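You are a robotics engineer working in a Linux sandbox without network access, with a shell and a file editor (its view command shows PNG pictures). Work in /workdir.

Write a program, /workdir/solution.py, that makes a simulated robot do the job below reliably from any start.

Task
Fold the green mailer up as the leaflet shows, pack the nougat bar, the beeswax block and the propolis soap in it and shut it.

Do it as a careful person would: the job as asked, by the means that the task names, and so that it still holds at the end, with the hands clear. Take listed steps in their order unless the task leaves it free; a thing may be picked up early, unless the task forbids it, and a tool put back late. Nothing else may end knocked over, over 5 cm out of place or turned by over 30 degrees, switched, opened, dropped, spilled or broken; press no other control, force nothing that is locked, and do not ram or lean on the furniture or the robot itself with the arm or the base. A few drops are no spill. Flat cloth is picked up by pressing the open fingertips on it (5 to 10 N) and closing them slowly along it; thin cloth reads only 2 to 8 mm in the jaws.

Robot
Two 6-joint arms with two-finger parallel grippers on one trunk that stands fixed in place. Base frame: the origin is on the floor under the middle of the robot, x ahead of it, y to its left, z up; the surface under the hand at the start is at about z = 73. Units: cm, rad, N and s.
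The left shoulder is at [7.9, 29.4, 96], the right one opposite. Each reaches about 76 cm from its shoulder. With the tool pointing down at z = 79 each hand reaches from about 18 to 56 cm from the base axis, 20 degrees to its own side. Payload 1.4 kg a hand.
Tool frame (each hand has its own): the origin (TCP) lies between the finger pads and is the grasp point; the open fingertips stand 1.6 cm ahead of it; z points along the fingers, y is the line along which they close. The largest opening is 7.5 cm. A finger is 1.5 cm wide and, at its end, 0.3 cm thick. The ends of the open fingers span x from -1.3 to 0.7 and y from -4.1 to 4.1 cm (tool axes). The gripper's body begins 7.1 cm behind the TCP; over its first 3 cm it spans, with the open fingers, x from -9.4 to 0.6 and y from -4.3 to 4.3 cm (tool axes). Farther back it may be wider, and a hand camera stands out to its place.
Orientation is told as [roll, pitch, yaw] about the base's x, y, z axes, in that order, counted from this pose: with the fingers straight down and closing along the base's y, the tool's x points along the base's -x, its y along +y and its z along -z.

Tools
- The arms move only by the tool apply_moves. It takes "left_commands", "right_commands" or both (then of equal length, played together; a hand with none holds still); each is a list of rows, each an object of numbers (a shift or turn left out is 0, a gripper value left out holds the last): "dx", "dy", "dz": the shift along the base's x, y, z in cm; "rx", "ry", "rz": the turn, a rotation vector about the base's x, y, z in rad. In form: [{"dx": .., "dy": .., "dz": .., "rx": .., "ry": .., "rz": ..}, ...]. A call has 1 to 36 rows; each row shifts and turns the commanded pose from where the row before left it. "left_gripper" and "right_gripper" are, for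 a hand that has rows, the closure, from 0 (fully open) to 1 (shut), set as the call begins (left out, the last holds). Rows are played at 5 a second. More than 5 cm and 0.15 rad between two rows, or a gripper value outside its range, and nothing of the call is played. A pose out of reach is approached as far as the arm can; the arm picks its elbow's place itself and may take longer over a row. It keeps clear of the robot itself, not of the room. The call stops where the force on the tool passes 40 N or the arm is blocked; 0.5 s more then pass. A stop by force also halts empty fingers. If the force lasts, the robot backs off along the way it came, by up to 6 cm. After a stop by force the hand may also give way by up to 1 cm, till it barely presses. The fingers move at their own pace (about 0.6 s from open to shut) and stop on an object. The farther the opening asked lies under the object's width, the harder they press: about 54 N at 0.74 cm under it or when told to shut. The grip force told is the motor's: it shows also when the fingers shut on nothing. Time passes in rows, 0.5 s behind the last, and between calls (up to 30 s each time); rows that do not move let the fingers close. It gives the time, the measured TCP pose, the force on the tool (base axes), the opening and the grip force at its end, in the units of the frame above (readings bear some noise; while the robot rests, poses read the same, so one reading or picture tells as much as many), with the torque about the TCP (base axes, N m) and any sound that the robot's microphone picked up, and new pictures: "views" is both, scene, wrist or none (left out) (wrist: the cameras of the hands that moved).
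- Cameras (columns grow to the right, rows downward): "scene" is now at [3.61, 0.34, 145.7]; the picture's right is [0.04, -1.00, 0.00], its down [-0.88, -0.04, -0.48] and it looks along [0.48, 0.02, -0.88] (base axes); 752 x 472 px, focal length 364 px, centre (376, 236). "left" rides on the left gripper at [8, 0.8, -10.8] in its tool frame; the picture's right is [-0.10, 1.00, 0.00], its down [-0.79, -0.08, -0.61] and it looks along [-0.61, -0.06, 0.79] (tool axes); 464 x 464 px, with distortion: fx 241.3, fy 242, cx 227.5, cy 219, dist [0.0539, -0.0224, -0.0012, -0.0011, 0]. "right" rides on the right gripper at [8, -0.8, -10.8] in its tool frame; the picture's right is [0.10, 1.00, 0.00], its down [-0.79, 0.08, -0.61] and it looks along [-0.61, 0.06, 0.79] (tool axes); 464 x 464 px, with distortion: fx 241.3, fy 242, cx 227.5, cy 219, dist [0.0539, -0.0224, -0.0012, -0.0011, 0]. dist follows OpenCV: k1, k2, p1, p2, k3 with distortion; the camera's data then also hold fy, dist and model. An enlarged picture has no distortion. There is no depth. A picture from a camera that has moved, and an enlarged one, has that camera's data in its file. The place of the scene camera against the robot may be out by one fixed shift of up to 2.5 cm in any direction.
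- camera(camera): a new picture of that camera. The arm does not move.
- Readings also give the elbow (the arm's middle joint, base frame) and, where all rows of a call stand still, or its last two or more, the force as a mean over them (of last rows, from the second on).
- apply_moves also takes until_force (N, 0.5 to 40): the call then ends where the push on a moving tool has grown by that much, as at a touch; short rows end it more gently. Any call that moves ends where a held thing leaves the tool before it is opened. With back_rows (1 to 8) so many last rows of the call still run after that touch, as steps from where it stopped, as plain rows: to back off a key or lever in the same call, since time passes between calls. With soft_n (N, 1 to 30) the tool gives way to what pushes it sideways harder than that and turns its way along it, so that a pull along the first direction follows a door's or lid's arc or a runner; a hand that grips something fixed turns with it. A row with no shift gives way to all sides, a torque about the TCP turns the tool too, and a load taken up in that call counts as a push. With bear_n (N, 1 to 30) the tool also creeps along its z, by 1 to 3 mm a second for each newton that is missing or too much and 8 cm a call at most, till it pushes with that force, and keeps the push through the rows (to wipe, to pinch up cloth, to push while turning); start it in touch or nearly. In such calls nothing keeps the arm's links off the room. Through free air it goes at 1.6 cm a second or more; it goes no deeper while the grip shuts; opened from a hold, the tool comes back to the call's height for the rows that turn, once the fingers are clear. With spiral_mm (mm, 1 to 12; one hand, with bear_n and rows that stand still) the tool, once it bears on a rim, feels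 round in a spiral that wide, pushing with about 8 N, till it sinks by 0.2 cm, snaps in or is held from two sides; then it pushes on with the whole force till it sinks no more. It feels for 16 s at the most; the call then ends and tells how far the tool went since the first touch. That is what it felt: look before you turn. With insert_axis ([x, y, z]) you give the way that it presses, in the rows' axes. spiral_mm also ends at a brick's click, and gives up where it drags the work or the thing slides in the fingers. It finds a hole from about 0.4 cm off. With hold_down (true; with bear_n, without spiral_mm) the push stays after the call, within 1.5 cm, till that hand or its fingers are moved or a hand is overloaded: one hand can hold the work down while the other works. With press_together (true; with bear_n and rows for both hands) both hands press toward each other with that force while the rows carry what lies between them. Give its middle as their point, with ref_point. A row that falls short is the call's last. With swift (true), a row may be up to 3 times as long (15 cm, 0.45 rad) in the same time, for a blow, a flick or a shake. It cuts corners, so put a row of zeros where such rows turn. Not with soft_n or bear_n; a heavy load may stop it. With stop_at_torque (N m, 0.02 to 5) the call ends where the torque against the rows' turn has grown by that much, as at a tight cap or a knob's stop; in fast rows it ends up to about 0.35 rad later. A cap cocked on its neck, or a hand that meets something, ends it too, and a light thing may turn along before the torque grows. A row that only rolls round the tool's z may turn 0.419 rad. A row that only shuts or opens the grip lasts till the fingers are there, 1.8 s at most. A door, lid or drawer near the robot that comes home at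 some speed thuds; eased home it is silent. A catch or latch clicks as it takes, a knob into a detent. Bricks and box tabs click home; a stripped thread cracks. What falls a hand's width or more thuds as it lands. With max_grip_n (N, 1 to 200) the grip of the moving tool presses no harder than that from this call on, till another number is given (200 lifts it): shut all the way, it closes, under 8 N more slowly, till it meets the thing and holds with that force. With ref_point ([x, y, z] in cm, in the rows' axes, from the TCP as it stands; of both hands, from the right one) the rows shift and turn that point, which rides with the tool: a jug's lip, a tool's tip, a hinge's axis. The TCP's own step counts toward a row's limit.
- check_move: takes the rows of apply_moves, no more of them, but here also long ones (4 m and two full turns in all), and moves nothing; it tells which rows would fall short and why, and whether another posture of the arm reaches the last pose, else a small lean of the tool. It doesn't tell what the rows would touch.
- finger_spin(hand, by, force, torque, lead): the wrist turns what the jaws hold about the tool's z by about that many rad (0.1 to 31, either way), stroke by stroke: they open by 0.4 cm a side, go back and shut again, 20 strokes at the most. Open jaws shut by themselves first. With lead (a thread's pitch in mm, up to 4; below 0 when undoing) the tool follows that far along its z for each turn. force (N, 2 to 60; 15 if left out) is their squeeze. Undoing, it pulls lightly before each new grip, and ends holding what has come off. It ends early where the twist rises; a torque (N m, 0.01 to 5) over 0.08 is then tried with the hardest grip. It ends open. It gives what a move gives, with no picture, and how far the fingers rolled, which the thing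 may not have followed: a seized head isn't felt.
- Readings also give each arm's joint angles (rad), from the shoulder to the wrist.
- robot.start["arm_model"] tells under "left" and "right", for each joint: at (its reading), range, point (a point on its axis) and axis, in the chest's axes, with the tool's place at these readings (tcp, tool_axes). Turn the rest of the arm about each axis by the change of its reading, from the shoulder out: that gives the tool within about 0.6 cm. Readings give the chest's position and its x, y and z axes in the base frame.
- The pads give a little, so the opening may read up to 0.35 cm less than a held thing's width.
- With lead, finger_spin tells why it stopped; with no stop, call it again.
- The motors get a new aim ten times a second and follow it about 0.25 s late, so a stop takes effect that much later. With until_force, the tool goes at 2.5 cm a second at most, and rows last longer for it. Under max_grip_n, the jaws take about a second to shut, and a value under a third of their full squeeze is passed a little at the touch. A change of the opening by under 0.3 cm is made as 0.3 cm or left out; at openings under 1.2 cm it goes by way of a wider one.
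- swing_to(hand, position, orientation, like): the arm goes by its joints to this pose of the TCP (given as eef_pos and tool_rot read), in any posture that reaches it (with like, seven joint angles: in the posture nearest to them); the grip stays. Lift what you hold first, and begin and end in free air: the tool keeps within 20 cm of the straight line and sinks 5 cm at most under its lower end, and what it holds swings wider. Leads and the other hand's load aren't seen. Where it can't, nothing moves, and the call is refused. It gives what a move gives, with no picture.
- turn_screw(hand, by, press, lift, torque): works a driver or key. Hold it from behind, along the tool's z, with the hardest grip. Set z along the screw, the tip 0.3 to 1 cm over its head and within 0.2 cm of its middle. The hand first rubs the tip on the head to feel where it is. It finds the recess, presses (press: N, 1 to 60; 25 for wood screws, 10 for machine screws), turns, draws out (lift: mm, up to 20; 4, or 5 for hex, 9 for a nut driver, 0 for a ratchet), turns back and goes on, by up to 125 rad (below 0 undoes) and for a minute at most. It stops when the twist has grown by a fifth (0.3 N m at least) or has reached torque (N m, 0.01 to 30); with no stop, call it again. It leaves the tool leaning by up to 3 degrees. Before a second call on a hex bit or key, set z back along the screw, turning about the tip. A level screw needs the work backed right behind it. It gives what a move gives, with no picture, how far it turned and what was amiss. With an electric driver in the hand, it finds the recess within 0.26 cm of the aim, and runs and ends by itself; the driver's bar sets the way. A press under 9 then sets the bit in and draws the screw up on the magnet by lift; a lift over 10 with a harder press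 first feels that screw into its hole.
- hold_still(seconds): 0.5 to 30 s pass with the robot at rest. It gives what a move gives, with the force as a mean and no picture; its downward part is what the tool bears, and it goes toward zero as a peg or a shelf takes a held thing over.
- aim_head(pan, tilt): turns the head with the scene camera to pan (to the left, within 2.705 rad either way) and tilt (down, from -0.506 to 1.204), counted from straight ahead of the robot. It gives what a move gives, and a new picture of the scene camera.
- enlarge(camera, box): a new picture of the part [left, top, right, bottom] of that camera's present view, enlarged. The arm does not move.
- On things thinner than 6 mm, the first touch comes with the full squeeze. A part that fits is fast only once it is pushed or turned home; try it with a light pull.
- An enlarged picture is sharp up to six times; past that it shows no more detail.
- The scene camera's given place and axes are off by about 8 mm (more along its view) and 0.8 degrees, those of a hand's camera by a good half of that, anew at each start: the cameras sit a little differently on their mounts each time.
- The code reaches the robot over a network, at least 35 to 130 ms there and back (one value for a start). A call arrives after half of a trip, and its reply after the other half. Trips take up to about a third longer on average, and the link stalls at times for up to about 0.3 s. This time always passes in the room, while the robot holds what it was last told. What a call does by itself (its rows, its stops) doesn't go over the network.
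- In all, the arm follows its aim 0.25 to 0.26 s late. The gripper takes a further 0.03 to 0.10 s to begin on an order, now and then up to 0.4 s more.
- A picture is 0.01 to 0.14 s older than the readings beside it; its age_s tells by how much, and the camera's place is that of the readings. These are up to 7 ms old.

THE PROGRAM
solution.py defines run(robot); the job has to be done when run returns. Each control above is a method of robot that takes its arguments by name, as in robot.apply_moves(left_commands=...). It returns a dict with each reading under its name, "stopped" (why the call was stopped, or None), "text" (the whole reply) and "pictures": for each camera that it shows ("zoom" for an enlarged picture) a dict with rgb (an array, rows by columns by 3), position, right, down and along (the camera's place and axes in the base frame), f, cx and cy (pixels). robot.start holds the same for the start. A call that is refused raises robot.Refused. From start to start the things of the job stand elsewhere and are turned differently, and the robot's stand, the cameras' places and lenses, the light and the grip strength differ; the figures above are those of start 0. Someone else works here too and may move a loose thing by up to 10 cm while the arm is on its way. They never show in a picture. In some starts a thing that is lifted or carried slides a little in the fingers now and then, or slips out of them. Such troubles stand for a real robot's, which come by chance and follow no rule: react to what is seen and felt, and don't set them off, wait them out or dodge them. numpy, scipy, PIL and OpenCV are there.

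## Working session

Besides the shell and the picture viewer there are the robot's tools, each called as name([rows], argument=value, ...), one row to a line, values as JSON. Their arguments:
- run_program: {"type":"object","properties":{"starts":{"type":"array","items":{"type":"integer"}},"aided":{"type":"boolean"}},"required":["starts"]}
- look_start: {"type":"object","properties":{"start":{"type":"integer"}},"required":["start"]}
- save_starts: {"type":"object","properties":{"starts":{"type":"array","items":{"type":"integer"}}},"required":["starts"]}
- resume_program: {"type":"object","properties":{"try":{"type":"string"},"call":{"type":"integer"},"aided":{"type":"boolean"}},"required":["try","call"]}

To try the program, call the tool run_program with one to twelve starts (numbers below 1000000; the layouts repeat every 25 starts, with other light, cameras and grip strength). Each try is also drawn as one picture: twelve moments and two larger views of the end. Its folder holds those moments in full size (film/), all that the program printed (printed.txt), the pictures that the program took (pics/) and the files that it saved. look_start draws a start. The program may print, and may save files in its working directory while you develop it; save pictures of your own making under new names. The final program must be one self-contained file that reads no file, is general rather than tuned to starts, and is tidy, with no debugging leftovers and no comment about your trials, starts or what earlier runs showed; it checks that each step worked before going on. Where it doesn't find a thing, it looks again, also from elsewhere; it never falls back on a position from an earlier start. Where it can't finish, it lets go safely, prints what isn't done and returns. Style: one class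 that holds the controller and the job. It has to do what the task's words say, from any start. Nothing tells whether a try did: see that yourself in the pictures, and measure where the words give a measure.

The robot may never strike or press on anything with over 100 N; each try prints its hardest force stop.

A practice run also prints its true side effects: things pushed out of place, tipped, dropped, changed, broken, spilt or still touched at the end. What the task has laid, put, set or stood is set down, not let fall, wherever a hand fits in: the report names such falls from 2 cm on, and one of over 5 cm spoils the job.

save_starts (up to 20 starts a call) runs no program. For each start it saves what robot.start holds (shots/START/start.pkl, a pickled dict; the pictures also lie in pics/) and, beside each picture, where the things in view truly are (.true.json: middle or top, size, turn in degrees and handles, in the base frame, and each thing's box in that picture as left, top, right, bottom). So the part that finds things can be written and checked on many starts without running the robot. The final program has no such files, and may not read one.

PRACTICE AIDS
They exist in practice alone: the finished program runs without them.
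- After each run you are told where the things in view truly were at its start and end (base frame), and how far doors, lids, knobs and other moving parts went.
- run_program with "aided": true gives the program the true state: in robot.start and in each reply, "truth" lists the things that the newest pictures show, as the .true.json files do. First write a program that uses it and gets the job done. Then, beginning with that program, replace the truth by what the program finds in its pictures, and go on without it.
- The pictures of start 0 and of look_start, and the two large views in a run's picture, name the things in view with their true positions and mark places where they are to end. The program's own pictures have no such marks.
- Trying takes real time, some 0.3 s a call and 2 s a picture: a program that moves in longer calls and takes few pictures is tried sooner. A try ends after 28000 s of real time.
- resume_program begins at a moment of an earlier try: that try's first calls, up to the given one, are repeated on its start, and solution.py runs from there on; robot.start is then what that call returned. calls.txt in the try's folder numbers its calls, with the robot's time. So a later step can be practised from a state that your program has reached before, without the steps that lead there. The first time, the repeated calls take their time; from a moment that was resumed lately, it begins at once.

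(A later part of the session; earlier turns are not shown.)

```bash
cd /workdir && wc src/*.py my/*.py && ls runs | tail -20 && cat my/exp.py
```

```text
   174    979   6874 src/a_head.py
   203   1221  10778 src/b_motion.py
   464   3098  26833 src/c_vision.py
   173   1014   8993 src/d_goods.py
   426   2423  21712 src/e_fold.py
   293   1677  14803 src/f_shut.py
    21     68   1188 src/x_collect.py
   107    497   7339 src/x_dev.py
     4      3     46 src/y_run.py
     2    165   1452 my/am.py
    13     73   1042 my/build.py
    24     93   1527 my/cal.py
    23    101   1943 my/cal2.py
     4     16    153 my/e.py
    23     61   1351 my/e1.py
    12     29    567 my/e10.py
    21     36    852 my/e2.py
    34     84   1692 my/e3.py
    16     44   1067 my/e4.py
    19     68   1223 my/e5.py
    30     69   1848 my/e6.py
    37     82   2010 my/e7.py
    26     64   1335 my/e8.py
    29     88   1713 my/e9.py
     5     23    365 my/ed.py
     5     12    140 my/exp.py
    15     60   1236 my/geo.py
    16     45   1215 my/gv.py
    11     32    706 my/gv2.py
    16     73    916 my/gv3.py
    16     49   1038 my/hview.py
    37    119   1972 my/ik.py
    19     66   1253 my/k.py
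    14     43    717 my/kfit.py
    12     41    741 my/leafmap.py
    80    357   4251 my/lib0.py
   115    617   7797 my/lib1.py
   123    549   7805 my/lib2.py
    33    139   2286 my/mock.py
    13     39    672 my/mont.py
    14     55    834 my/off.py
    25    114   1600 my/plan_test.py
    18     49    984 my/rect.py
   196    674  15341 my/steps.py
   196    674  15341 my/steps_079.py
     9     60    607 my/sum.py
    20    106   1391 my/tg.py
    16     42    876 my/top.py
    13     58    853 my/tt.py
    11     44    733 my/v1.py
    43    119   2522 my/v2.py
    30     95   1902 my/v3.py
    21     66   1506 my/v4.py
  3320  16473 195941 total
096_start107
096_start118
096_start124
097_start103
098_start118
099_start118
100_start118
101_start118
102_start118
103_start100
103_start103
103_start105
103_start107
103_start118
103_start124
104_start100
105_start103
106_start103
107_start103
108_start103
class Dev(Dev):
    def push_tab_home(s,side):
        r=super().push_tab_home(side)
        if not r: raise SystemExit_()
        return r
```

```bash
cd /workdir && cat src/e_fold.py
```

```text
    # ------------------------------------------------- moving the flat blank

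    def box_place(self):
        return np.array([self.box[key] for key in PLACE])

    def sideways_place(self):
        """The place at which the front wall faces one hand and the lid the other."""
        return np.array([self.home, 0, self.box["yaw"] - wrap(self.box["yaw"], 180)])

    def drag_poses(self, side, track, away, cam):
        """A fingertip's way down onto the blank and along a track, led by the friction."""
        frames = [table_frame(x, y, -90) for x, y, _ in track]
        poses = [self.at(side, 0, 0, z, 20, away, cam, frame=frames[0]) for z in (5, 1.2)]
        for frame, heading in zip(frames, [np.zeros(3), *np.diff(track, axis=0)]):
            pull = frame.axes.T @ heading * [side, 1, 0] / max(np.linalg.norm(heading), 0.2)
            poses.append(self.at(side, 0, 0, 0.1, 20, away, cam, push=7 * (0.65 * pull - UP), frame=frame))
        return poses

    def drag_paths(self, start, end):
        """Paths on which two fingertips slide the blank from one place to the other, or None."""
        frames = [table_frame(*(start + (end - start) * share)) for share in np.linspace(0, 1, 9)]
        tracks = [np.array([self.point(*spot, frame) for frame in frames]) for spot in DRAG_SPOTS]
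        pairs = [pair for pair in permutations(tracks, 2) if (pair[1] - pair[0])[:, 1].min() > 12.5]

        def cost(pair):
            strain = sum(np.hypot(track[:, 0] - 40, (track[:, 1] + 12 * side) / 2).max() ** 2
                         for side, track in zip(SIDES, pair))
            return np.sqrt(strain) + 3000 / np.linalg.norm(pair[1][0] - pair[0][0]) ** 2

        for pair in sorted(pairs, key=cost)[:8]:
            paths = {}
            for side, track in zip(SIDES, pair):
                trailing = np.clip(1.5 * (track[-1, 0] - track[0, 0]) - 8, -18, 5)
                for away in (trailing, trailing - 10, trailing - 20):
                    poses = self.drag_poses(side, track, away, -45 if track[:, 0].min() < 33 else -80)
                    if self.room(side, [poses[0], poses[2], poses[-1]]) > 4:
                        paths[side] = poses
                        break
            if len(paths) == 2 and self.reachable(
                    {side: self.swing_path(side, poses[0]) + poses[2::2] for side, poses in paths.items()}):
                return paths
        return None

    def drag_blank(self):
        """One stroke toward the sideways place."""
        start = self.box_place()
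        way = self.sideways_place() - start
        way[2] /= max(1, np.ceil(abs(way[2]) / 48))
        paths = self.drag_paths(start, start + way) or self.drag_paths(start, start + way / 2)
        if paths is None:
            raise Failure("the blank is out of reach")
        self.swing({side: poses[0] for side, poses in paths.items()}, jaws=0, grip=FULL_GRIP)
        self.check_place(1.5)
        self.move({side: poses[1] for side, poses in paths.items()})
        self.move({side: poses[2] for side, poses in paths.items()}, step=0.6)
        self.touches += [(side, self.joints(side)) for side in SIDES]
        self.move({side: poses[3:] for side, poses in paths.items()}, step=1.2)
        for _ in range(2):
            lags = {side: (poses[-1].place - self.true_pose(side).place) * [1, 1, 0] for side, poses in paths.items()}
            self.move({side: self.aim[side]._replace(place=self.aim[side].place + lag) for side, lag in lags.items()},
                      step=0.8)
        self.lift_off(*SIDES)
        self.ready(*SIDES)
        self.look()

    def lies_sideways(self, slack=1.0):
        return (np.abs(self.sideways_place() - self.box_place()) < slack * np.array([1.2, 2, 6])).all()

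    def lay_sideways(self, slack=1.0):
        self.repeat(self.drag_blank, lambda: self.lies_sideways(slack), self.look, tries=8)
        self.front_side = RIGHT if abs(wrap(self.box["yaw"])) < 90 else LEFT
        self.update_frame()

    # ---------------------------------------------------- front and back wall

    def press_down(self, side, u, out, push):
        """Hold the card down with the closed fingertips."""
        self.go(side, (u, FOLD_LINE, 3.5, out), (u, FOLD_LINE, 1.2, out), jaws=0)
        self.go(side, (u, FOLD_LINE, 0.1, out, 0, -90, 0, (0, 0, -3)), step=0.7)
        self.go(side, (u, FOLD_LINE, 0.1, out, 0, -90, 0, push), step=1)

    def lift_off(self, *sides):
        """Take the load off the fingertips, then raise them."""
        rest = {side: self.true_pose(side) for side in sides}
        self.move({side: [pose._replace(place=pose.place + UP * z) for z in (0.3, 3.5)]
                   for side, pose in rest.items()}, step=1.2)

    @staticmethod
    def behind_wall(angle, radius, out, stiffness=0):
        """The waypoint of a fingertip that folds the wall on its side of the sideways blank."""
        force, bearing = stiffness * (0.47 * angle + 5) * RAD / radius, min(angle, 140)
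        return (HALF_DEPTH + radius * cos(angle) + 0.15 * sin(angle), FOLD_LINE,
                0.08 + radius * sin(angle) - 0.15 * cos(angle), out, 0, -90, 0,
                (-force * sin(bearing), 0, force * cos(bearing)))

    def lift_front_edge(self, depth):
        """Push a finger pad against the front edge and raise it, so that the back crease keeps a bend."""
        side = self.front_side

        def pad(u, v, z, force=0.0, angle=0):
            return u, FOLD_LINE + v, z, 8.5, 0, -90, -1.5, (-force * cos(angle), 0, -force * sin(angle))

        def lifted(angle, force=7.5, radius=14.05):
            return pad(radius * cos(angle) - HALF_DEPTH, 0, radius * sin(angle), force, angle * 0.6)

        self.go(side, pad(10.3, 1, 3), pad(10.3, 1, 1.4), jaws=3)
        self.go(side, pad(10.3, 1, -depth), pad(9.4, -0.6, -depth, 2.5), pad(9.4, 0.4, -depth, 5),
                pad(9.4, 0, -depth, 7.5), step=0.6)
        self.go(side, pad(9.4, 0, 0.7, 7.5), rows=8)
        self.go(side, lifted(10), step=0.6)
        self.go(side, lifted(20), lifted(32), lifted(44), step=1.2)
        u, _, z = self.tip(side)
        if np.hypot(u + 1.5 + HALF_DEPTH, z) < 13:
            self.go(side, pad(11, 0, 8))
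            return False
        self.go(side, lifted(30), lifted(20, 5), lifted(18, 0, 16.5), step=1.5)
        return True

    def fold_front_wall(self):
        self.lay_sideways(slack=2)
        hand, holder = self.front_side, -self.front_side
        self.swing({holder: self.at(holder, 8, FOLD_LINE, 7, 20)}, jaws=0, grip=FULL_GRIP)
        self.press_down(holder, 7, 20, (-3, 0, -18))
        self.check_place(1.5)
        self.swing({hand: self.at(hand, 11, FOLD_LINE, 6, 8)})
        if not any(self.lift_front_edge(depth) for depth in (0.2, 0.4, 0.05)):
            raise Failure("the front edge does not come up")
        self.go(hand, (11, FOLD_LINE, 2, 55), (7.3, FOLD_LINE, 1, 55), jaws=0)
        self.lift_off(holder)
        self.press_down(holder, 0, 25, (-5, 0, -20))
        for angles in ((45, 70, 90), (110, 128), (142,), (152,)):
            self.go(hand, *(self.behind_wall(angle, 3.6, np.interp(angle, (45, 110), (55, 40)), 12)
                            for angle in angles), step=1)
        self.go(hand, *(self.behind_wall(angle, radius, 40)
                        for angle, radius in ((130, 3.6), (100, 3.6), (70, 4), (55, 6), (60, 9))), step=1.5)
        self.ready(hand)
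        self.look({"front": (0, 90), "back": (0, 30)}, front=70, back=14)
        self.lift_off(holder)
        self.go(holder, (12, FOLD_LINE, 9, 35), (25, FOLD_LINE, 9, 45))

    def fold_back_wall(self):
        hand, holder = -self.front_side, self.front_side
        if not self.lies_sideways(slack=2):
            self.carry_box(holder, (5.25, -1, 1.8, 18, 0, -90), self.sideways_place())
            self.ready(holder)
            self.look()
        self.swing({hand: self.at(hand, 26, FOLD_LINE, 9, 55), holder: self.at(holder, 6, FOLD_LINE, 10, 25)},
                   jaws=0, grip=FULL_GRIP)
        self.go(holder, (2, FOLD_LINE, 7, 25))
        self.press_down(holder, 0, 25, (-3, 0, -14))
        self.check_place(1.5, {"back": (0, 60)})
        self.go(hand, (25, FOLD_LINE, 2.6, 60), (17.5, FOLD_LINE, 2.4, 60))
        for arc in (((35, 12.5), (55, 12), (60, 8), (68, 4.2)), ((90, 3.7), (110, 3.7), (128, 3.7)),
                    ((142, 3.7),), ((152, 3.7),)):
            self.go(hand, *(self.behind_wall(angle, radius, np.interp(angle, (70, 110), (60, 48)), 16)
                            for angle, radius in arc), step=1.5)
        self.go(hand, *(self.behind_wall(angle, radius, 50)
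                        for angle, radius in ((130, 3.7), (100, 3.7), (70, 4), (45, 5), (25, 9))), step=1.5)
        self.go(hand, (20, FOLD_LINE, 6, 40), (28, FOLD_LINE, 12, 20))
        self.lift_off(holder)
        self.go(holder, (3, FOLD_LINE, 9, 25), (16, FOLD_LINE, 12, 20))
        self.look({"back": (0, 90), "lid": (-45, 10), "front": (40, 90)}, back=68, lid=-18)

    def look_at_ends(self):
        self.look({"front": (0, 90), "back": (0, 90), "lid": (-45, 10)})

    def fold_ends(self):
        self.repeat(self.fold_front_wall, lambda: self.box["front"] > 50, self.look_at_ends)
        self.repeat(self.fold_back_wall, lambda: self.box["back"] > 50, self.look_at_ends)

    def carry_box(self, side, grip, goal):
        """Take the box by its front wall at the waypoint `grip` and set it down at the goal."""
        start, (u, v, z, *slant) = self.box_place(), grip
        goal = start + wrap(goal - start)

        def poses(share, lift=0.0):
            x, y, yaw = start + (goal - start) * share
            return self.at(side, u, v, z + lift, *slant, frame=table_frame(x, y, yaw - 90 * self.front_side))

        def above(pose, z):
            return pose._replace(place=pose.place + z * pose.axes[:, 2] / pose.axes[2, 2])

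        self.swing({side: above(poses(0), 8)}, jaws=3, grip=FULL_GRIP)
        self.move({side: [above(poses(0), 5), poses(0)]})
        self.set_jaws(side, 0, 30, rows=4)
        self.move({side: [poses(share, 0.3) for share in np.linspace(0, 1, 9)[1:]] + [poses(1)]}, carrying=True)
        self.set_jaws(side, 2.5)
        self.move({side: above(poses(1), 8)})
        self.box.update(zip(PLACE, goal))

    def turn_box(self):
        """One stroke that turns the front wall toward the robot."""
        side, (_, _, yaw) = self.front_side, self.box_place()
        first_half = abs(wrap(yaw + 90)) > 55
        grip = (5.25, -1, 1.8, 18, 0, -90) if first_half else (5.25, 3, 1.8, 18, 0, 90)
        self.carry_box(side, grip, np.array([self.home, 0, 35 * side * first_half - 90]))
        self.go(side, (12, 0, 12, 18, 0, -20 if first_half else 70))
        self.look()

    def face_front(self):
        self.repeat(self.turn_box, lambda: abs(wrap(self.box["yaw"] + 90)) < 8, self.look, tries=4)
        self.ready(*SIDES)
        self.front_side = 0
        self.look_at_ends()

    def centre_box(self):
        """Bring the box back to the work place if it has strayed."""
        def carry():
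            side = RIGHT if self.box["y"] < 0 else LEFT
            self.ready(-side)
            self.carry_box(side, self.on_front_wall(self.box["front"], 2.9), goal)
            self.go(side, (14, -5, 12, 30, 0, 0))
            self.ready(side)
            self.look()

        goal = np.array([self.home, 0, -90])
        self.repeat(carry, lambda: (np.abs(wrap(goal - self.box_place())) < [1.8, 2.5, 7]).all(), self.look)

    # ---------------------------------------------------- ears and side walls

    @staticmethod
    def on_front_wall(angle, radius=1.6):
        """The waypoint of a hand that holds the front wall from above."""
        return 3.6 + (radius - 1.6) * 0.62, -HALF_DEPTH - radius * cos(angle), 0.08 + radius * sin(angle), 32, angle - 90, 0

    def take_front_wall(self, side):
        angle = self.box["front"]
        self.swing({side: self.at(side, *self.on_front_wall(angle, 11))}, jaws=3, grip=FULL_GRIP)
        self.go(side, self.on_front_wall(angle, 6), self.on_front_wall(angle))
        self.set_jaws(side, 0, rows=4)
        self.go(side, self.on_front_wall(HELD_WALL), rows=2)
        self.check_place(1.5, front=HELD_WALL)

    def leave_front_wall(self, side):
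        self.set_jaws(side, 3)
        self.go(side, self.on_front_wall(HELD_WALL, 10))

    def fold_ear(self, side, end):
        """Sweep the front (-1) or back (+1) ear inward with the closed fingers."""
        wall = self.box["back" if end > 0 else "front"]

        def behind(angle, radius=3.1):
            depth = radius * sin(angle) - 0.35 * cos(angle)
            return (8 + radius * cos(angle) + 0.35 * sin(angle), end * (HALF_DEPTH + 1.8 * cos(wall) - depth * sin(wall)),
                    0.08 + 1.8 * sin(wall) + depth * cos(wall), 50, 0, 0)

        self.swing({side: self.at(side, 16, end * 7, 8, 50, 0, 0)}, jaws=0)
        self.go(side, (14, end * 7, 2, 50, 0, 0), behind(-15))
        self.go(side, *map(behind, (30, 60, 90, 115, 135, 150)), step=1.3)
        self.go(side, behind(120), behind(85, 3.3), behind(55, 4), (14, end * 2, 5, 50, 0, 0), step=1.5)

    def fold_ears(self, side):
        ears = {end: f"{HAND[side]} {name} ear" for end, name in ((-1, "front"), (1, "back"))}
        for _ in range(3):
            unfolded = [end for end, ear in ears.items() if self.box[ear] < 52]
            if not unfolded:
                return
            for end in unfolded:
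                self.fold_ear(side, end)
            self.go(side, (20, 0, 8, 50, 0, -20))
            self.look({"back": (45, 90), **dict.fromkeys(ears.values(), (0, 100))}, **dict.fromkeys(ears.values(), 70))
        if min(self.box[ear] for ear in ears.values()) < 45:
            raise Failure(f"the {HAND[side]} ears do not stay in")

    def raise_side(self, side):
        """Tilt the box by its front wall, get the fingers under the side wall and crease it."""
        v, outer, level = -1.8, f"{HAND[side]} outer", self.at(-side, *self.on_front_wall(HELD_WALL))
        tilted = swung(level, self.point(-side * 8.32, 0, 0), self.frame.axes[:, 1], -side * 8)
        for _ in range(3):
            self.swing({side: self.at(side, 21, v, 7, 60)}, jaws=0)
            self.move({-side: tilted})
            self.go(side, (21, v, 4, 60), (20, v, 1.5, 60), (16, v, 1.5, 60))
            self.move({-side: level, side: self.at(side, 15, v, 3.6, 60)}, rows=3)
            self.go(side, (12, v, 6.4, 60), (8.3, v, 7.5, 50), step=1.5)
            self.go(side, (13, v, 6.4, 60), (18, v, 4.5, 60), (20, v, 6, 55), (23, v, 11, 40))
            self.look({outer: (0, 90)}, **{outer: 40})
            if self.box[outer] > 20:
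                return
        raise Failure(f"the {HAND[side]} side wall does not stay raised")

    def look_at_walls(self):
        ranges = {"front": (45, 95), "back": (45, 95)}
        for hand in HAND.values():
            ranges.update({f"{hand} front ear": (0, 100), f"{hand} back ear": (0, 100), f"{hand} outer": (0, 90)})
        self.look(ranges)

    def fold_ears_and_sides(self):
        def folded(side, with_wall):
            hand = HAND[side]
            return (min(self.box[f"{hand} front ear"], self.box[f"{hand} back ear"]) > 45
                    and (not with_wall or self.box[f"{hand} outer"] > 14))

        def fold(side, with_wall):
            self.centre_box()
            self.take_front_wall(-side)
            self.fold_ears(side)
            if with_wall:
                self.raise_side(side)
            self.leave_front_wall(-side)
            self.ready(*SIDES)
            self.look_at_walls()

        for step in ((RIGHT, False), (LEFT, True), (RIGHT, True)):
            self.repeat(lambda: fold(*step), lambda: folded(*step), self.look_at_walls)

    def right_wall(self, side, end):
        """Take the front (-1) or back (+1) ear and push it down to the floor, which sets its wall upright."""
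        seen = self.box["back" if end > 0 else "front"]
        lean = min(end * (90 - seen) - 21, 12)

        def on_ear(wall):
            return (end * (HALF_DEPTH + 1.6 * cos(wall) - 3 * sin(wall)), 0.15 + 1.6 * sin(wall) + 3 * cos(wall),
                    0, lean - end * (wall - seen))

        def turned_in(wall, force):
            crease = self.frame.axes @ [0, end * cos(wall), sin(wall)]
            return swung(self.at(side, 8, *on_ear(wall), push=(0, 0, -force)),
                         self.point(side * 8, end * HALF_DEPTH, 0), crease, -side * end * 8)

        v, *_ = grip = on_ear(seen)
        self.go(side, (8.8, v + 4 * np.tan(lean * RAD), 7, 3, lean), (8.5, *grip), jaws=4, grip=FULL_GRIP)
        self.go(side, (8, *grip), jaws=0, rows=4)
        self.move({side: turned_in(80, 6)}, rows=3)
        self.attempt(lambda: self.move({side: [turned_in(89, 10), turned_in(96.5 + 1.5 * end, 11)]},
                                       rows=3, until_force=25))

    def leave_wall(self, side, opening):
        """Open the jaws round a side wall or its ears and draw them off upward."""
        _, v, z = self.tip(side)
        self.go(side, (8, v, z, 0, -23), rows=2)
        self.set_jaws(side, opening)
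        self.go(side, (8.3, v - 0.42 * (7 - z), 7, 3, -23))

    def square_walls(self, side):
        """Set both walls upright by one pair of ears, while the other hand pinches the other pair."""
        holder = -side
        self.fold_ears_and_sides()
        self.centre_box()
        self.take_front_wall(holder)
        self.swing({side: self.at(side, 12, 1, 10, 10)})
        self.right_wall(side, 1)
        self.set_jaws(holder, 3)
        self.go(holder, self.on_front_wall(HELD_WALL, 9), (13, -2, 10, 15, -30, -60), (9, 0.6, 7, 0, -45),
                (9, 1.6, 4, 0, -45), (8.7, 1.6, 0.9, 0, -45), jaws=4.2)
        self.go(holder, (8, 1.6, 0.8, 0, -45), jaws=0.7, rows=4)
        self.look({"front": (55, 85), "back": (75, 95)}, front=71, back=90, **self.ears_at(90, holder))
        self.reach_exactly(holder, self.at(holder, 8, 0.3, 0.7, 0, -35))
        self.set_jaws(holder, 0)
        self.move({holder: self.aim[holder]._replace(wrench=self.at(holder, 8, 0.3, 0.7, 0, -35, push=(0, 0, -6)).wrench)},
                  jaws=0, grip=22, rows=3)
        self.leave_wall(side, 1.6)
        self.right_wall(side, -1)
        self.set_jaws(holder, 0)
        self.leave_wall(side, 1.6)
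        self.go(side, (14, -1, 12, 25, -10), (21, 0, 10, 45))
        self.look({"front": (55, 100), "back": (55, 100)}, front=90, back=90)
        if not self.walls_upright():
            raise Failure("the walls do not stand upright")

    @staticmethod
    def ears_at(angle, side):
        return {f"{HAND[side]} {name} ear": angle for name in ("front", "back")}

    def walls_upright(self):
        return self.box["front"] > 83 and self.box["back"] > 80

    def roll_side(self, side):
        """Stand the side wall up and roll its inner part over the ears."""
        def jaws_at(outer, inner, away):
            du, dz = np.subtract(inner, outer)
            opening = np.hypot(du, dz)
            self.go(side, (outer[0], 0, outer[1], np.arctan2(dz, -du) / RAD, away, -90, -opening / 2),
                    jaws=opening, rows=4)

        self.go(side, (21, 0, 10, 45), (20.5, 0, 1.5, 60), (15.5, 0, 1.4, 60), jaws=0)
        self.go(side, (12.6, 0, 1.4, 60), (11.2, 0, 2.5, 60), (10, 0, 3.6, 60), step=0.7)
        self.go(side, (9.5, 0, 6.4, 60), (8.5, 0, 7.5, 50))
        for fingers in (((11.5, 3.6), (7.5, 8), 0), ((8.7, 2.4), (5, 6.8), 0), ((8.6, 2.2), (4.7, 4.9), -11),
                        ((8.6, 1.9), (5.1, 2.9), -22), ((8.6, 1.3), (4.9, 1.5), -22), ((8.55, 1.2), (5.6, 1.2), -22)):
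            jaws_at(*fingers)

    def push_tab_home(self, side):
        """Pinch the rolled wall and slide the fingers down it, harder each time, till its tab clicks."""
        self.heard.clear()
        for squeeze, lowest in ((21, -0.2), (25, -0.35), (29, -0.45), (33, -0.5)):
            self.go(side, (7.95, 0, 1.7, 0, -22), jaws=0, grip=FULL_GRIP, rows=4)
            if self.read(side, "width") < 0.55:
                return False
            self.set_jaws(side, 0, squeeze, rows=2)
            for z in (1, 0.5, lowest):
                self.attempt(lambda: self.go(side, (7.9, 0, z, 0, -22), rows=3))
                if any("click" in sound for sound in self.heard) and z < 1:
                    break
            self.go(side, (7.9, 0, self.tip(side)[2], 0, -22), rows=2)
            if any("click" in sound for sound in self.heard):
                return True
            self.set_jaws(side, 1.8)
            self.go(side, (7.9, 0, 1.7, 0, -22))
        return False

    def lock_side(self, side):
        for _ in range(3):
            self.roll_side(side)
            if self.push_tab_home(side):
                self.box.update({f"{HAND[side]} {name}": 90 for name in ("outer", "top", "inner")},
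                                **self.ears_at(90, side))
                return
            self.leave_wall(side, 5)
            self.go(side, (13, -1, 12, 25, -10))
        raise Failure(f"the {HAND[side]} side wall did not click")

    def lock_sides(self):
        self.repeat(lambda: self.square_walls(RIGHT), self.walls_upright, self.look_at_walls, tries=5)
        self.lock_side(RIGHT)
        _, v, _ = self.tip(LEFT)
        self.set_jaws(LEFT, 1.6)
        self.go(LEFT, (8.3, v - 2.5, 6.5, 0, -35), (14, -1, 11, 25, -10), (21, 0, 10, 45))
        self.look()
        self.lock_side(LEFT)
        for side in SIDES:
            self.leave_wall(side, 4)
            self.go(side, (14, -1, 11, 25, -10))
        self.ready(*SIDES)
        self.look({"lid": (-45, 20)}, front=90, back=90)
        self.todo.remove("fold the mailer")
```

```bash
cd /workdir && cat src/a_head.py src/b_motion.py
```

```text
"""Fold a one-piece mailer, pack three goods in it and shut it.

Lengths are in cm, forces in N and angles in degrees (joint angles and rotation
vectors in rad). Hand poses are given in a work frame that stands on the table
under the middle of the mailer's floor: u to the robot's right, v away from the
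robot, z up. They are written for the right hand and mirrored for the left one.
"""
from collections import namedtuple
from itertools import islice, permutations, product

import cv2
import numpy as np
from scipy.ndimage import map_coordinates
from scipy.optimize import least_squares

RAD = np.pi / 180
UP = np.array([0.0, 0.0, 1.0])
TABLE = 73.0

RIGHT, LEFT = 1, -1
SIDES = (RIGHT, LEFT)
HAND = {RIGHT: "right", LEFT: "left"}
JOINTS = [0, 1, 3, 4, 5, 6]
JOINT_STIFFNESS = np.array([25000, 35000, 35000, 1600, 1280, 1280.0])  # N cm / rad
FULL_OPENING = 7.5
FULL_GRIP = 200
GENTLE_GRIP = 4
FINGERTIP = 1.8

# The blank, laid flat: u along the front wall, v toward the lid.
CARD = 0.28
HALF_DEPTH = 4.65
WALL_HEIGHT = 4.94
LID_LENGTH = 8.97
WING_HINGE = 7.21
PLACE = ("x", "y", "yaw")
FOLD_LINE = -3.2  # v at which the hands work on the sideways blank
HELD_WALL = 75  # the front wall's angle while a hand holds it

# Spots on small panels: under a fingertip these slide and turn more easily than large ones.
DRAG_SPOTS = [(side * u, v, 0) for side in SIDES
              for u, v in ((9.8, -6.8), (9.8, 6.8), (11, 0), (16, 0), (9.1, 14.8), (4.8, 20.4))]

# Waypoints from which the hand cameras look at the flat blank.
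STATIONS = [(13, -4, 13, 10, -10, -90), (13, -2, 5, 55, 0, -90), (12, 0, 7, 40, 0, 0), (11, -2, 9, 15, 0, 0),
            (12, 0, 11, 10, 0, -130), (13, 2, 6, 0, -25, -90), (12, -2, 5, 12, 0, -90), (12, 0, 5, 30, 0, -90),
            (12, 2, 7, 22, -25, 0), (14, 0, 9, 62, 0, -90), (14, 2, 9, 0, -40, -90)]

# Size, colour as log(G/R) and log(B/G), and least log brightness, all over those of the wood.
GOODS = {
    "nougat bar": ((9.5, 2.7, 1.7), (0.26, 0.33), -0.25),
    "beeswax block": ((5.6, 3.4, 1.7), (0.05, -0.64), -1.1),
    "propolis soap": ((5.4, 3.6, 1.8), (-0.20, -0.21), -1.1),
}
CARD_COLOUR = 0.69

Pose = namedtuple("Pose", "place axes wrench", defaults=[np.zeros(6)])
Frame = namedtuple("Frame", "origin axes")
Panel = namedtuple("Panel", "name parent hinge outward outline")
Good = namedtuple("Good", "x y yaw size")
Grasp = namedtuple("Grasp", "side turn pitch roll width")
View = namedtuple("View", "place axes lens colour green")


def sin(angle):
    return np.sin(angle * RAD)


def cos(angle):
    return np.cos(angle * RAD)


def wrap(angle, period=360):
    return (angle + period / 2) % period - period / 2


def unit(vectors):
    return vectors / (np.linalg.norm(vectors, axis=-1, keepdims=True) + 1e-12)


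def rotation(vector):
    return cv2.Rodrigues(np.asarray(vector, float))[0]


def rotation_vector(matrix):
    return cv2.Rodrigues(np.ascontiguousarray(matrix))[0].ravel()


def squared_up(axes):
    left, _, right = np.linalg.svd(np.array(axes, float).T)
    return left @ right


def table_frame(x, y, yaw):
    return Frame(np.array([x, y, TABLE]), rotation(UP * yaw * RAD))


def swung(pose, centre, axis, angle):
    """The pose turned about a line."""
    turn = rotation(axis * angle * RAD)
    return pose._replace(place=centre + turn @ (pose.place - centre), axes=turn @ pose.axes)


def blank_panels():
    """The panels of the blank, each after the one that it hangs on."""
    def whole(half):
        return half + [(-u, v) for u, v in half[::-1]]

    notch = [(0.3, -8.38), (0.8, -8.68), (1.1, -9.45)]
    panels = [
        ("floor", None, (0, 0), (0, 1), whole([(8.32, -4.65), (8.32, 4.65)])),
        ("front", "floor", (0, -4.65), (0, -1), whole(notch + [(8, -9.45), (8, -4.65)])),
        ("back", "floor", (0, 4.65), (0, 1), whole([(8, 4.65), (8, 9.45)])),
        ("lid", "back", (0, 9.45), (0, 1), whole([(7.21, 9.45), (7.21, 18.42)])),
        ("flap", "lid", (0, 18.42), (0, 1),
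         whole([(6.8, 18.42), (6.8, 20.4), (6.55, 21.4), (6, 22.1), (5.3, 22.5), (4.5, 22.65)])),
    ]
    ear = [(8, 4.9), (11.95, 4.9), (12.3, 5.25), (12.3, 7.7), (9.8, 9.2), (8, 9.3)]
    wing = [(7.21, 9.65), (7.8, 9.72), (8.4, 10.05), (9.2, 10.7), (10.2, 11.95),
            (11.16, 13.65), (11.16, 16.6), (7.21, 17.98)]
    for side, hand in HAND.items():
        for name, parent, hinge, outline in (
            ("front ear", "front", 8, [(u, -v) for u, v in ear[::-1]]),
            ("back ear", "back", 8, ear),
            ("outer", "floor", 8.32, [(8.32, -4.7), (13.12, -4.8), (13.12, 4.8), (8.32, 4.7)]),
            ("top", f"{hand} outer", 13.12, [(13.12, -4.4), (13.82, -4.4), (13.82, 4.4), (13.12, 4.4)]),
            ("inner", f"{hand} top", 13.82, [(13.82, -4.4), (18.45, -4.1), (18.45, 4.1), (13.82, 4.4)]),
            ("wing", "lid", 7.21, wing),
        ):
            outline = [(side * u, v) for u, v in outline[::side]]
            panels.append((f"{hand} {name}", parent, (side * hinge, 0), (side, 0), outline))
    return [Panel(name, parent, np.array([*hinge, 0.0]), np.array([*outward, 0.0]),
                  np.array([(u, v, 0.0) for u, v in outline]))
            for name, parent, hinge, outward, outline in panels]


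class Failure(Exception):
    """A step did not work."""


class MailerJob:
    def __init__(self, robot):
        self.robot = robot
        self.reading = robot.start
        self.arms = {side: robot.start["arm_model"][HAND[side]] for side in SIDES}
        self.tool_axes = {side: squared_up(self.arms[side]["tool_axes"]) for side in SIDES}
        self.chest = np.array(robot.start["chest position"], float)
        # Per arm: joint offsets, base shift, camera shift and camera turn.
        self.arm_error = {side: np.zeros(15) for side in SIDES}
        self.scene_error = np.zeros(6)
        self.overview = self.scene_given = None
        self.backdrop = np.zeros((1, 1), np.uint8)
        self.sightings = []
        self.touches = []
        self.sent = {}
        self.aim = {}
        for side in SIDES:
            self.resync(side)
        self.opening = dict.fromkeys(SIDES, FULL_OPENING)
        # The nearest x at which there is known to be table, and the x of the work place.
        self.table_edge, self.home = 0.0, 39.0
        self.frame = table_frame(self.home, 0, -90)
        self.panels = blank_panels()
        self.sample_blank()
        # The mailer as last seen: its place and the angle of every crease.
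        self.box = dict.fromkeys(["x", "y", "yaw"] + [panel.name for panel in self.panels[1:]], 0.0)
        # The hand that the front wall faces while the mailer lies sideways, else 0.
        self.front_side = 0
        self.goods = {}
        self.packed = {}
        self.held = None
        self.heard = []
        self.todo = ["fold the mailer"] + [f"pack the {name}" for name in GOODS] + ["shut the mailer"]

    # ------------------------------------------------------------------ arms

    def read(self, side, name):
        return self.reading[f"{HAND[side]}_{name}"]

    def joints(self, side):
        return np.array(self.read(side, "joint angles"), float)[JOINTS]

    def forward(self, side, joints):
        """The tool's place and axes and the Jacobian at these joint angles."""
        arm = self.arms[side]
        turn, shift, points, axes = np.eye(3), self.chest, [], []
        for angle, j in zip(joints, JOINTS):
            points.append(turn @ arm["point"][j] + shift)
            axes.append(unit(turn @ arm["axis"][j]))
            step = rotation(axes[-1] * (angle - arm["at"][j]))
            turn, shift = step @ turn, step @ (shift - points[-1]) + points[-1]
        place = turn @ arm["tcp"] + shift
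        return place, turn @ self.tool_axes[side], np.hstack([np.cross(axes, place - points), axes]).T

    def inverse(self, side, pose, joints):
        """The joint readings at which the tool truly has this pose, and by how much they miss it."""
        offsets, shift = self.arm_error[side][:6], self.arm_error[side][6:9]
        weight = np.array([1, 1, 1, 15, 15, 15.0])
        joints = joints + offsets
        for _ in range(40):
            place, axes, jacobian = self.forward(side, joints)
            miss = np.r_[pose.place - shift - place, rotation_vector(pose.axes @ axes.T)] * weight
            if np.abs(miss).max() < 0.01:
                break
            scaled = jacobian * weight[:, None]
            joints = joints + np.clip(np.linalg.solve(scaled.T @ scaled + np.eye(6), scaled.T @ miss), -0.3, 0.3)
        return joints - offsets, np.abs(miss).max()

    def posture(self, side, pose):
        """Joint angles for a pose, found from the middle of the ranges, and their room to the limits."""
        joints, miss = self.inverse(side, pose, np.array([0, 0.3, 1.3, 0.9, 1.57, 0]))
        limits = np.array(self.arms[side]["range"])[JOINTS]
        room = np.minimum(joints - limits[:, 0], limits[:, 1] - joints).min() / RAD
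        return joints, room if miss < 0.05 else -90

    def room(self, side, poses):
        return min(self.posture(side, pose)[1] for pose in poses)

    def read_pose(self, side):
        roll, pitch, yaw = self.read(side, "tool_rot")
        axes = rotation([0, 0, yaw]) @ rotation([0, pitch, 0]) @ rotation([roll, 0, 0])
        return Pose(np.array(self.read(side, "eef_pos"), float), axes @ np.diag([-1.0, 1, -1]))

    def true_pose(self, side):
        error, joints = self.arm_error[side], self.joints(side)
        place, axes, _ = self.forward(side, joints + error[:6])
        return Pose(place + error[6:9] + self.read_pose(side).place - self.forward(side, joints)[0], axes)

    def resync(self, side):
        """After a stop the robot counts its rows from where the hand is."""
        self.sent[side] = self.read_pose(side)
        self.aim[side] = self.true_pose(side)

    def point(self, u, v, z, frame=None):
        origin, axes = frame or self.frame
        return origin + axes @ [u, v, z]

    def at(self, side, u, v, z, out=0, away=0, cam=-90, finger=0, push=(0, 0, 0), frame=None):
        """The pose with the fingertips at (u, v, z), pushing with a force.

        The hand leans `out` along u and `away` along v, and its camera points to the
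        azimuth `cam`. With open jaws, `finger` is the offset of the finger that is meant.
        """
        frame = frame or self.frame
        along = -unit(np.array([side * np.tan(out * RAD), np.tan(away * RAD), 1]))
        across = np.array([side * cos(cam), sin(cam), 0])
        across = unit(across - along * (across @ along))
        axes = frame.axes @ np.array([across, np.cross(along, across), along]).T
        lever = axes @ [0.15, side * finger, FINGERTIP]
        force = frame.axes @ (np.array(push, float) * [side, 1, 1])
        return Pose(self.point(side * u, v, z, frame) - lever, axes, np.r_[force, np.cross(lever, force)])

    def tip(self, side):
        """Where the fingertips are, as (u, v, z)."""
        place, axes, _ = self.true_pose(side)
        return self.frame.axes.T @ (place + axes @ [0.15, 0, FINGERTIP] - self.frame.origin) * [side, 1, 1]

    def plan(self, paths, step, rows):
        """Rows for the paths, and the poses that they end at. The soft joints are led by the push."""
        sent, joints = dict(self.sent), {side: self.joints(side) for side in paths}
        plans = {side: [] for side in paths}
        for k in range(max(map(len, paths.values()))):
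            legs = {}
            for side, path in paths.items():
                pose = path[min(k, len(path) - 1)]
                joints[side] = self.inverse(side, pose, joints[side])[0]
                lead = pose.wrench @ self.forward(side, joints[side])[2] / JOINT_STIFFNESS
                place, axes, _ = self.forward(side, joints[side] + lead)
                legs[side] = np.r_[place - sent[side].place, rotation_vector(axes @ sent[side].axes.T)]
                sent[side] = Pose(place, axes)

            def needed(shift):
                return max(max(np.linalg.norm(leg[:3]) / shift, np.linalg.norm(leg[3:]) / 0.13)
                           for leg in legs.values())

            count = max(rows, int(np.ceil(needed(step) - 0.02)))
            for side, leg in legs.items():
                plans[side] += [dict(zip(("dx", "dy", "dz", "rx", "ry", "rz"), map(float, leg / count)))] * count
        return plans, sent

    def move(self, paths, jaws=None, grip=None, step=3.0, rows=1, carrying=False, **options):
        """Take the hands through their poses, together. `jaws` are openings, set at the outset."""
        paths = {side: path if isinstance(path, list) else [path] for side, path in paths.items()}
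        if grip is not None:
            options["max_grip_n"] = grip
        if jaws is not None:
            for side, opening in (jaws if isinstance(jaws, dict) else dict.fromkeys(paths, jaws)).items():
                if grip is not None or abs(opening - self.opening[side]) > 0.3:
                    self.opening[side] = opening
                    options[f"{HAND[side]}_gripper"] = float(np.clip(1 - opening / FULL_OPENING, 0, 1))
        plans, ends = self.plan(paths, step, rows)
        for first in range(0, len(next(iter(plans.values()))), 36):
            commands = {f"{HAND[side]}_commands": plan[first:first + 36] for side, plan in plans.items()}
            self.reading = self.robot.apply_moves(**commands, **options)
            self.heard.append(str(self.reading.get("heard")))
            stopped = self.reading["stopped"]
            if stopped or "short by" in self.reading["text"]:
                for side in paths:
                    self.resync(side)
                if stopped and (carrying or "held thing" not in stopped):
                    raise Failure(f"a move was stopped ({stopped})")
                return self.finish_move(paths, step, carrying)
        for side, path in paths.items():
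            self.sent[side], self.aim[side] = ends[side], path[-1]

    def finish_move(self, paths, step, carrying):
        """Go on with a move that was cut short, from the waypoint that is nearest."""
        rest = {}
        for side, path in paths.items():
            gaps = [self.gap(side, pose) for pose in path]
            rest[side] = path[min(int(np.argmin(gaps)) + 1, len(path) - 1):]
        plans, ends = self.plan(rest, step, 2)
        self.reading = self.robot.apply_moves(
            **{f"{HAND[side]}_commands": plan[:36] for side, plan in plans.items()})
        complete = not self.reading["stopped"] and "short by" not in self.reading["text"]
        for side, path in paths.items():
            if complete and len(plans[side]) <= 36:
                self.sent[side], self.aim[side] = ends[side], path[-1]
            else:
                self.resync(side)
        if (carrying and self.reading["stopped"]) or max(self.gap(side, paths[side][-1]) for side in paths) > 3:
            raise Failure("a hand did not get where it should")

    def gap(self, side, pose):
        place, axes, _ = self.true_pose(side)
        return np.linalg.norm(place - pose.place) + 10 * np.linalg.norm(rotation_vector(axes @ pose.axes.T))

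    def go(self, side, *waypoints, **options):
        """Move one hand through waypoints that are given as for `at`."""
        self.move({side: [self.at(side, *waypoint) for waypoint in waypoints]}, **options)

    def reach_exactly(self, side, pose):
        """Go to the pose and make up for what the joints' friction leaves of the way."""
        self.move({side: pose}, rows=3)
        for _ in range(2):
            lag = pose.place - self.true_pose(side).place
            if np.linalg.norm(lag) > 0.15:
                self.move({side: self.aim[side]._replace(place=self.aim[side].place + np.clip(lag, -0.4, 0.4))}, rows=2)

    def set_jaws(self, side, opening, grip=FULL_GRIP, rows=3):
        self.move({side: self.aim[side]}, jaws=opening, grip=grip, rows=rows)

    def swing_path(self, side, goal):
        """A straight way to the goal on which the hand turns as its joints allow."""
        start, end = self.joints(side), self.posture(side, goal)[0]
        path = []
        for share in (0.25, 0.5, 0.75):
            axes = self.forward(side, start + (end - start) * share + self.arm_error[side][:6])[1]
            path.append(Pose(self.aim[side].place + (goal.place - self.aim[side].place) * share, axes))
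        return path + [goal]

    def swing(self, goals, **options):
        self.move({side: self.swing_path(side, goal) for side, goal in goals.items()}, step=4, **options)

    def reachable(self, paths):
        """Whether the robot can follow the paths without meeting a limit or itself."""
        plans, _ = self.plan(paths, 1e3, 1)
        commands = {}
        for side, plan in plans.items():
            commands[f"{HAND[side]}_commands"] = merged = []
            for k, row in enumerate(plan):
                if k and row is plan[k - 1]:
                    merged[-1] = {key: merged[-1][key] + row[key] for key in row}
                else:
                    merged.append(row)
        return "short by" not in self.robot.check_move(**commands)["text"]

    def stand_aside(self):
        """Both hands far out, where the head camera sees the whole table."""
        frame = table_frame(31, 0, -90)
        self.swing({side: self.at(side, 41, 0, 17, 5, frame=frame) for side in SIDES}, jaws=0, grip=FULL_GRIP)

    def ready(self, *sides, **options):
        """The hands beside the mailer, out of the camera's way."""
        frame = table_frame(37, 0, -90)
        self.swing({side: self.at(side, 25, 0, 12, 20, -5, -70, frame=frame) for side in sides}, **options)
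```

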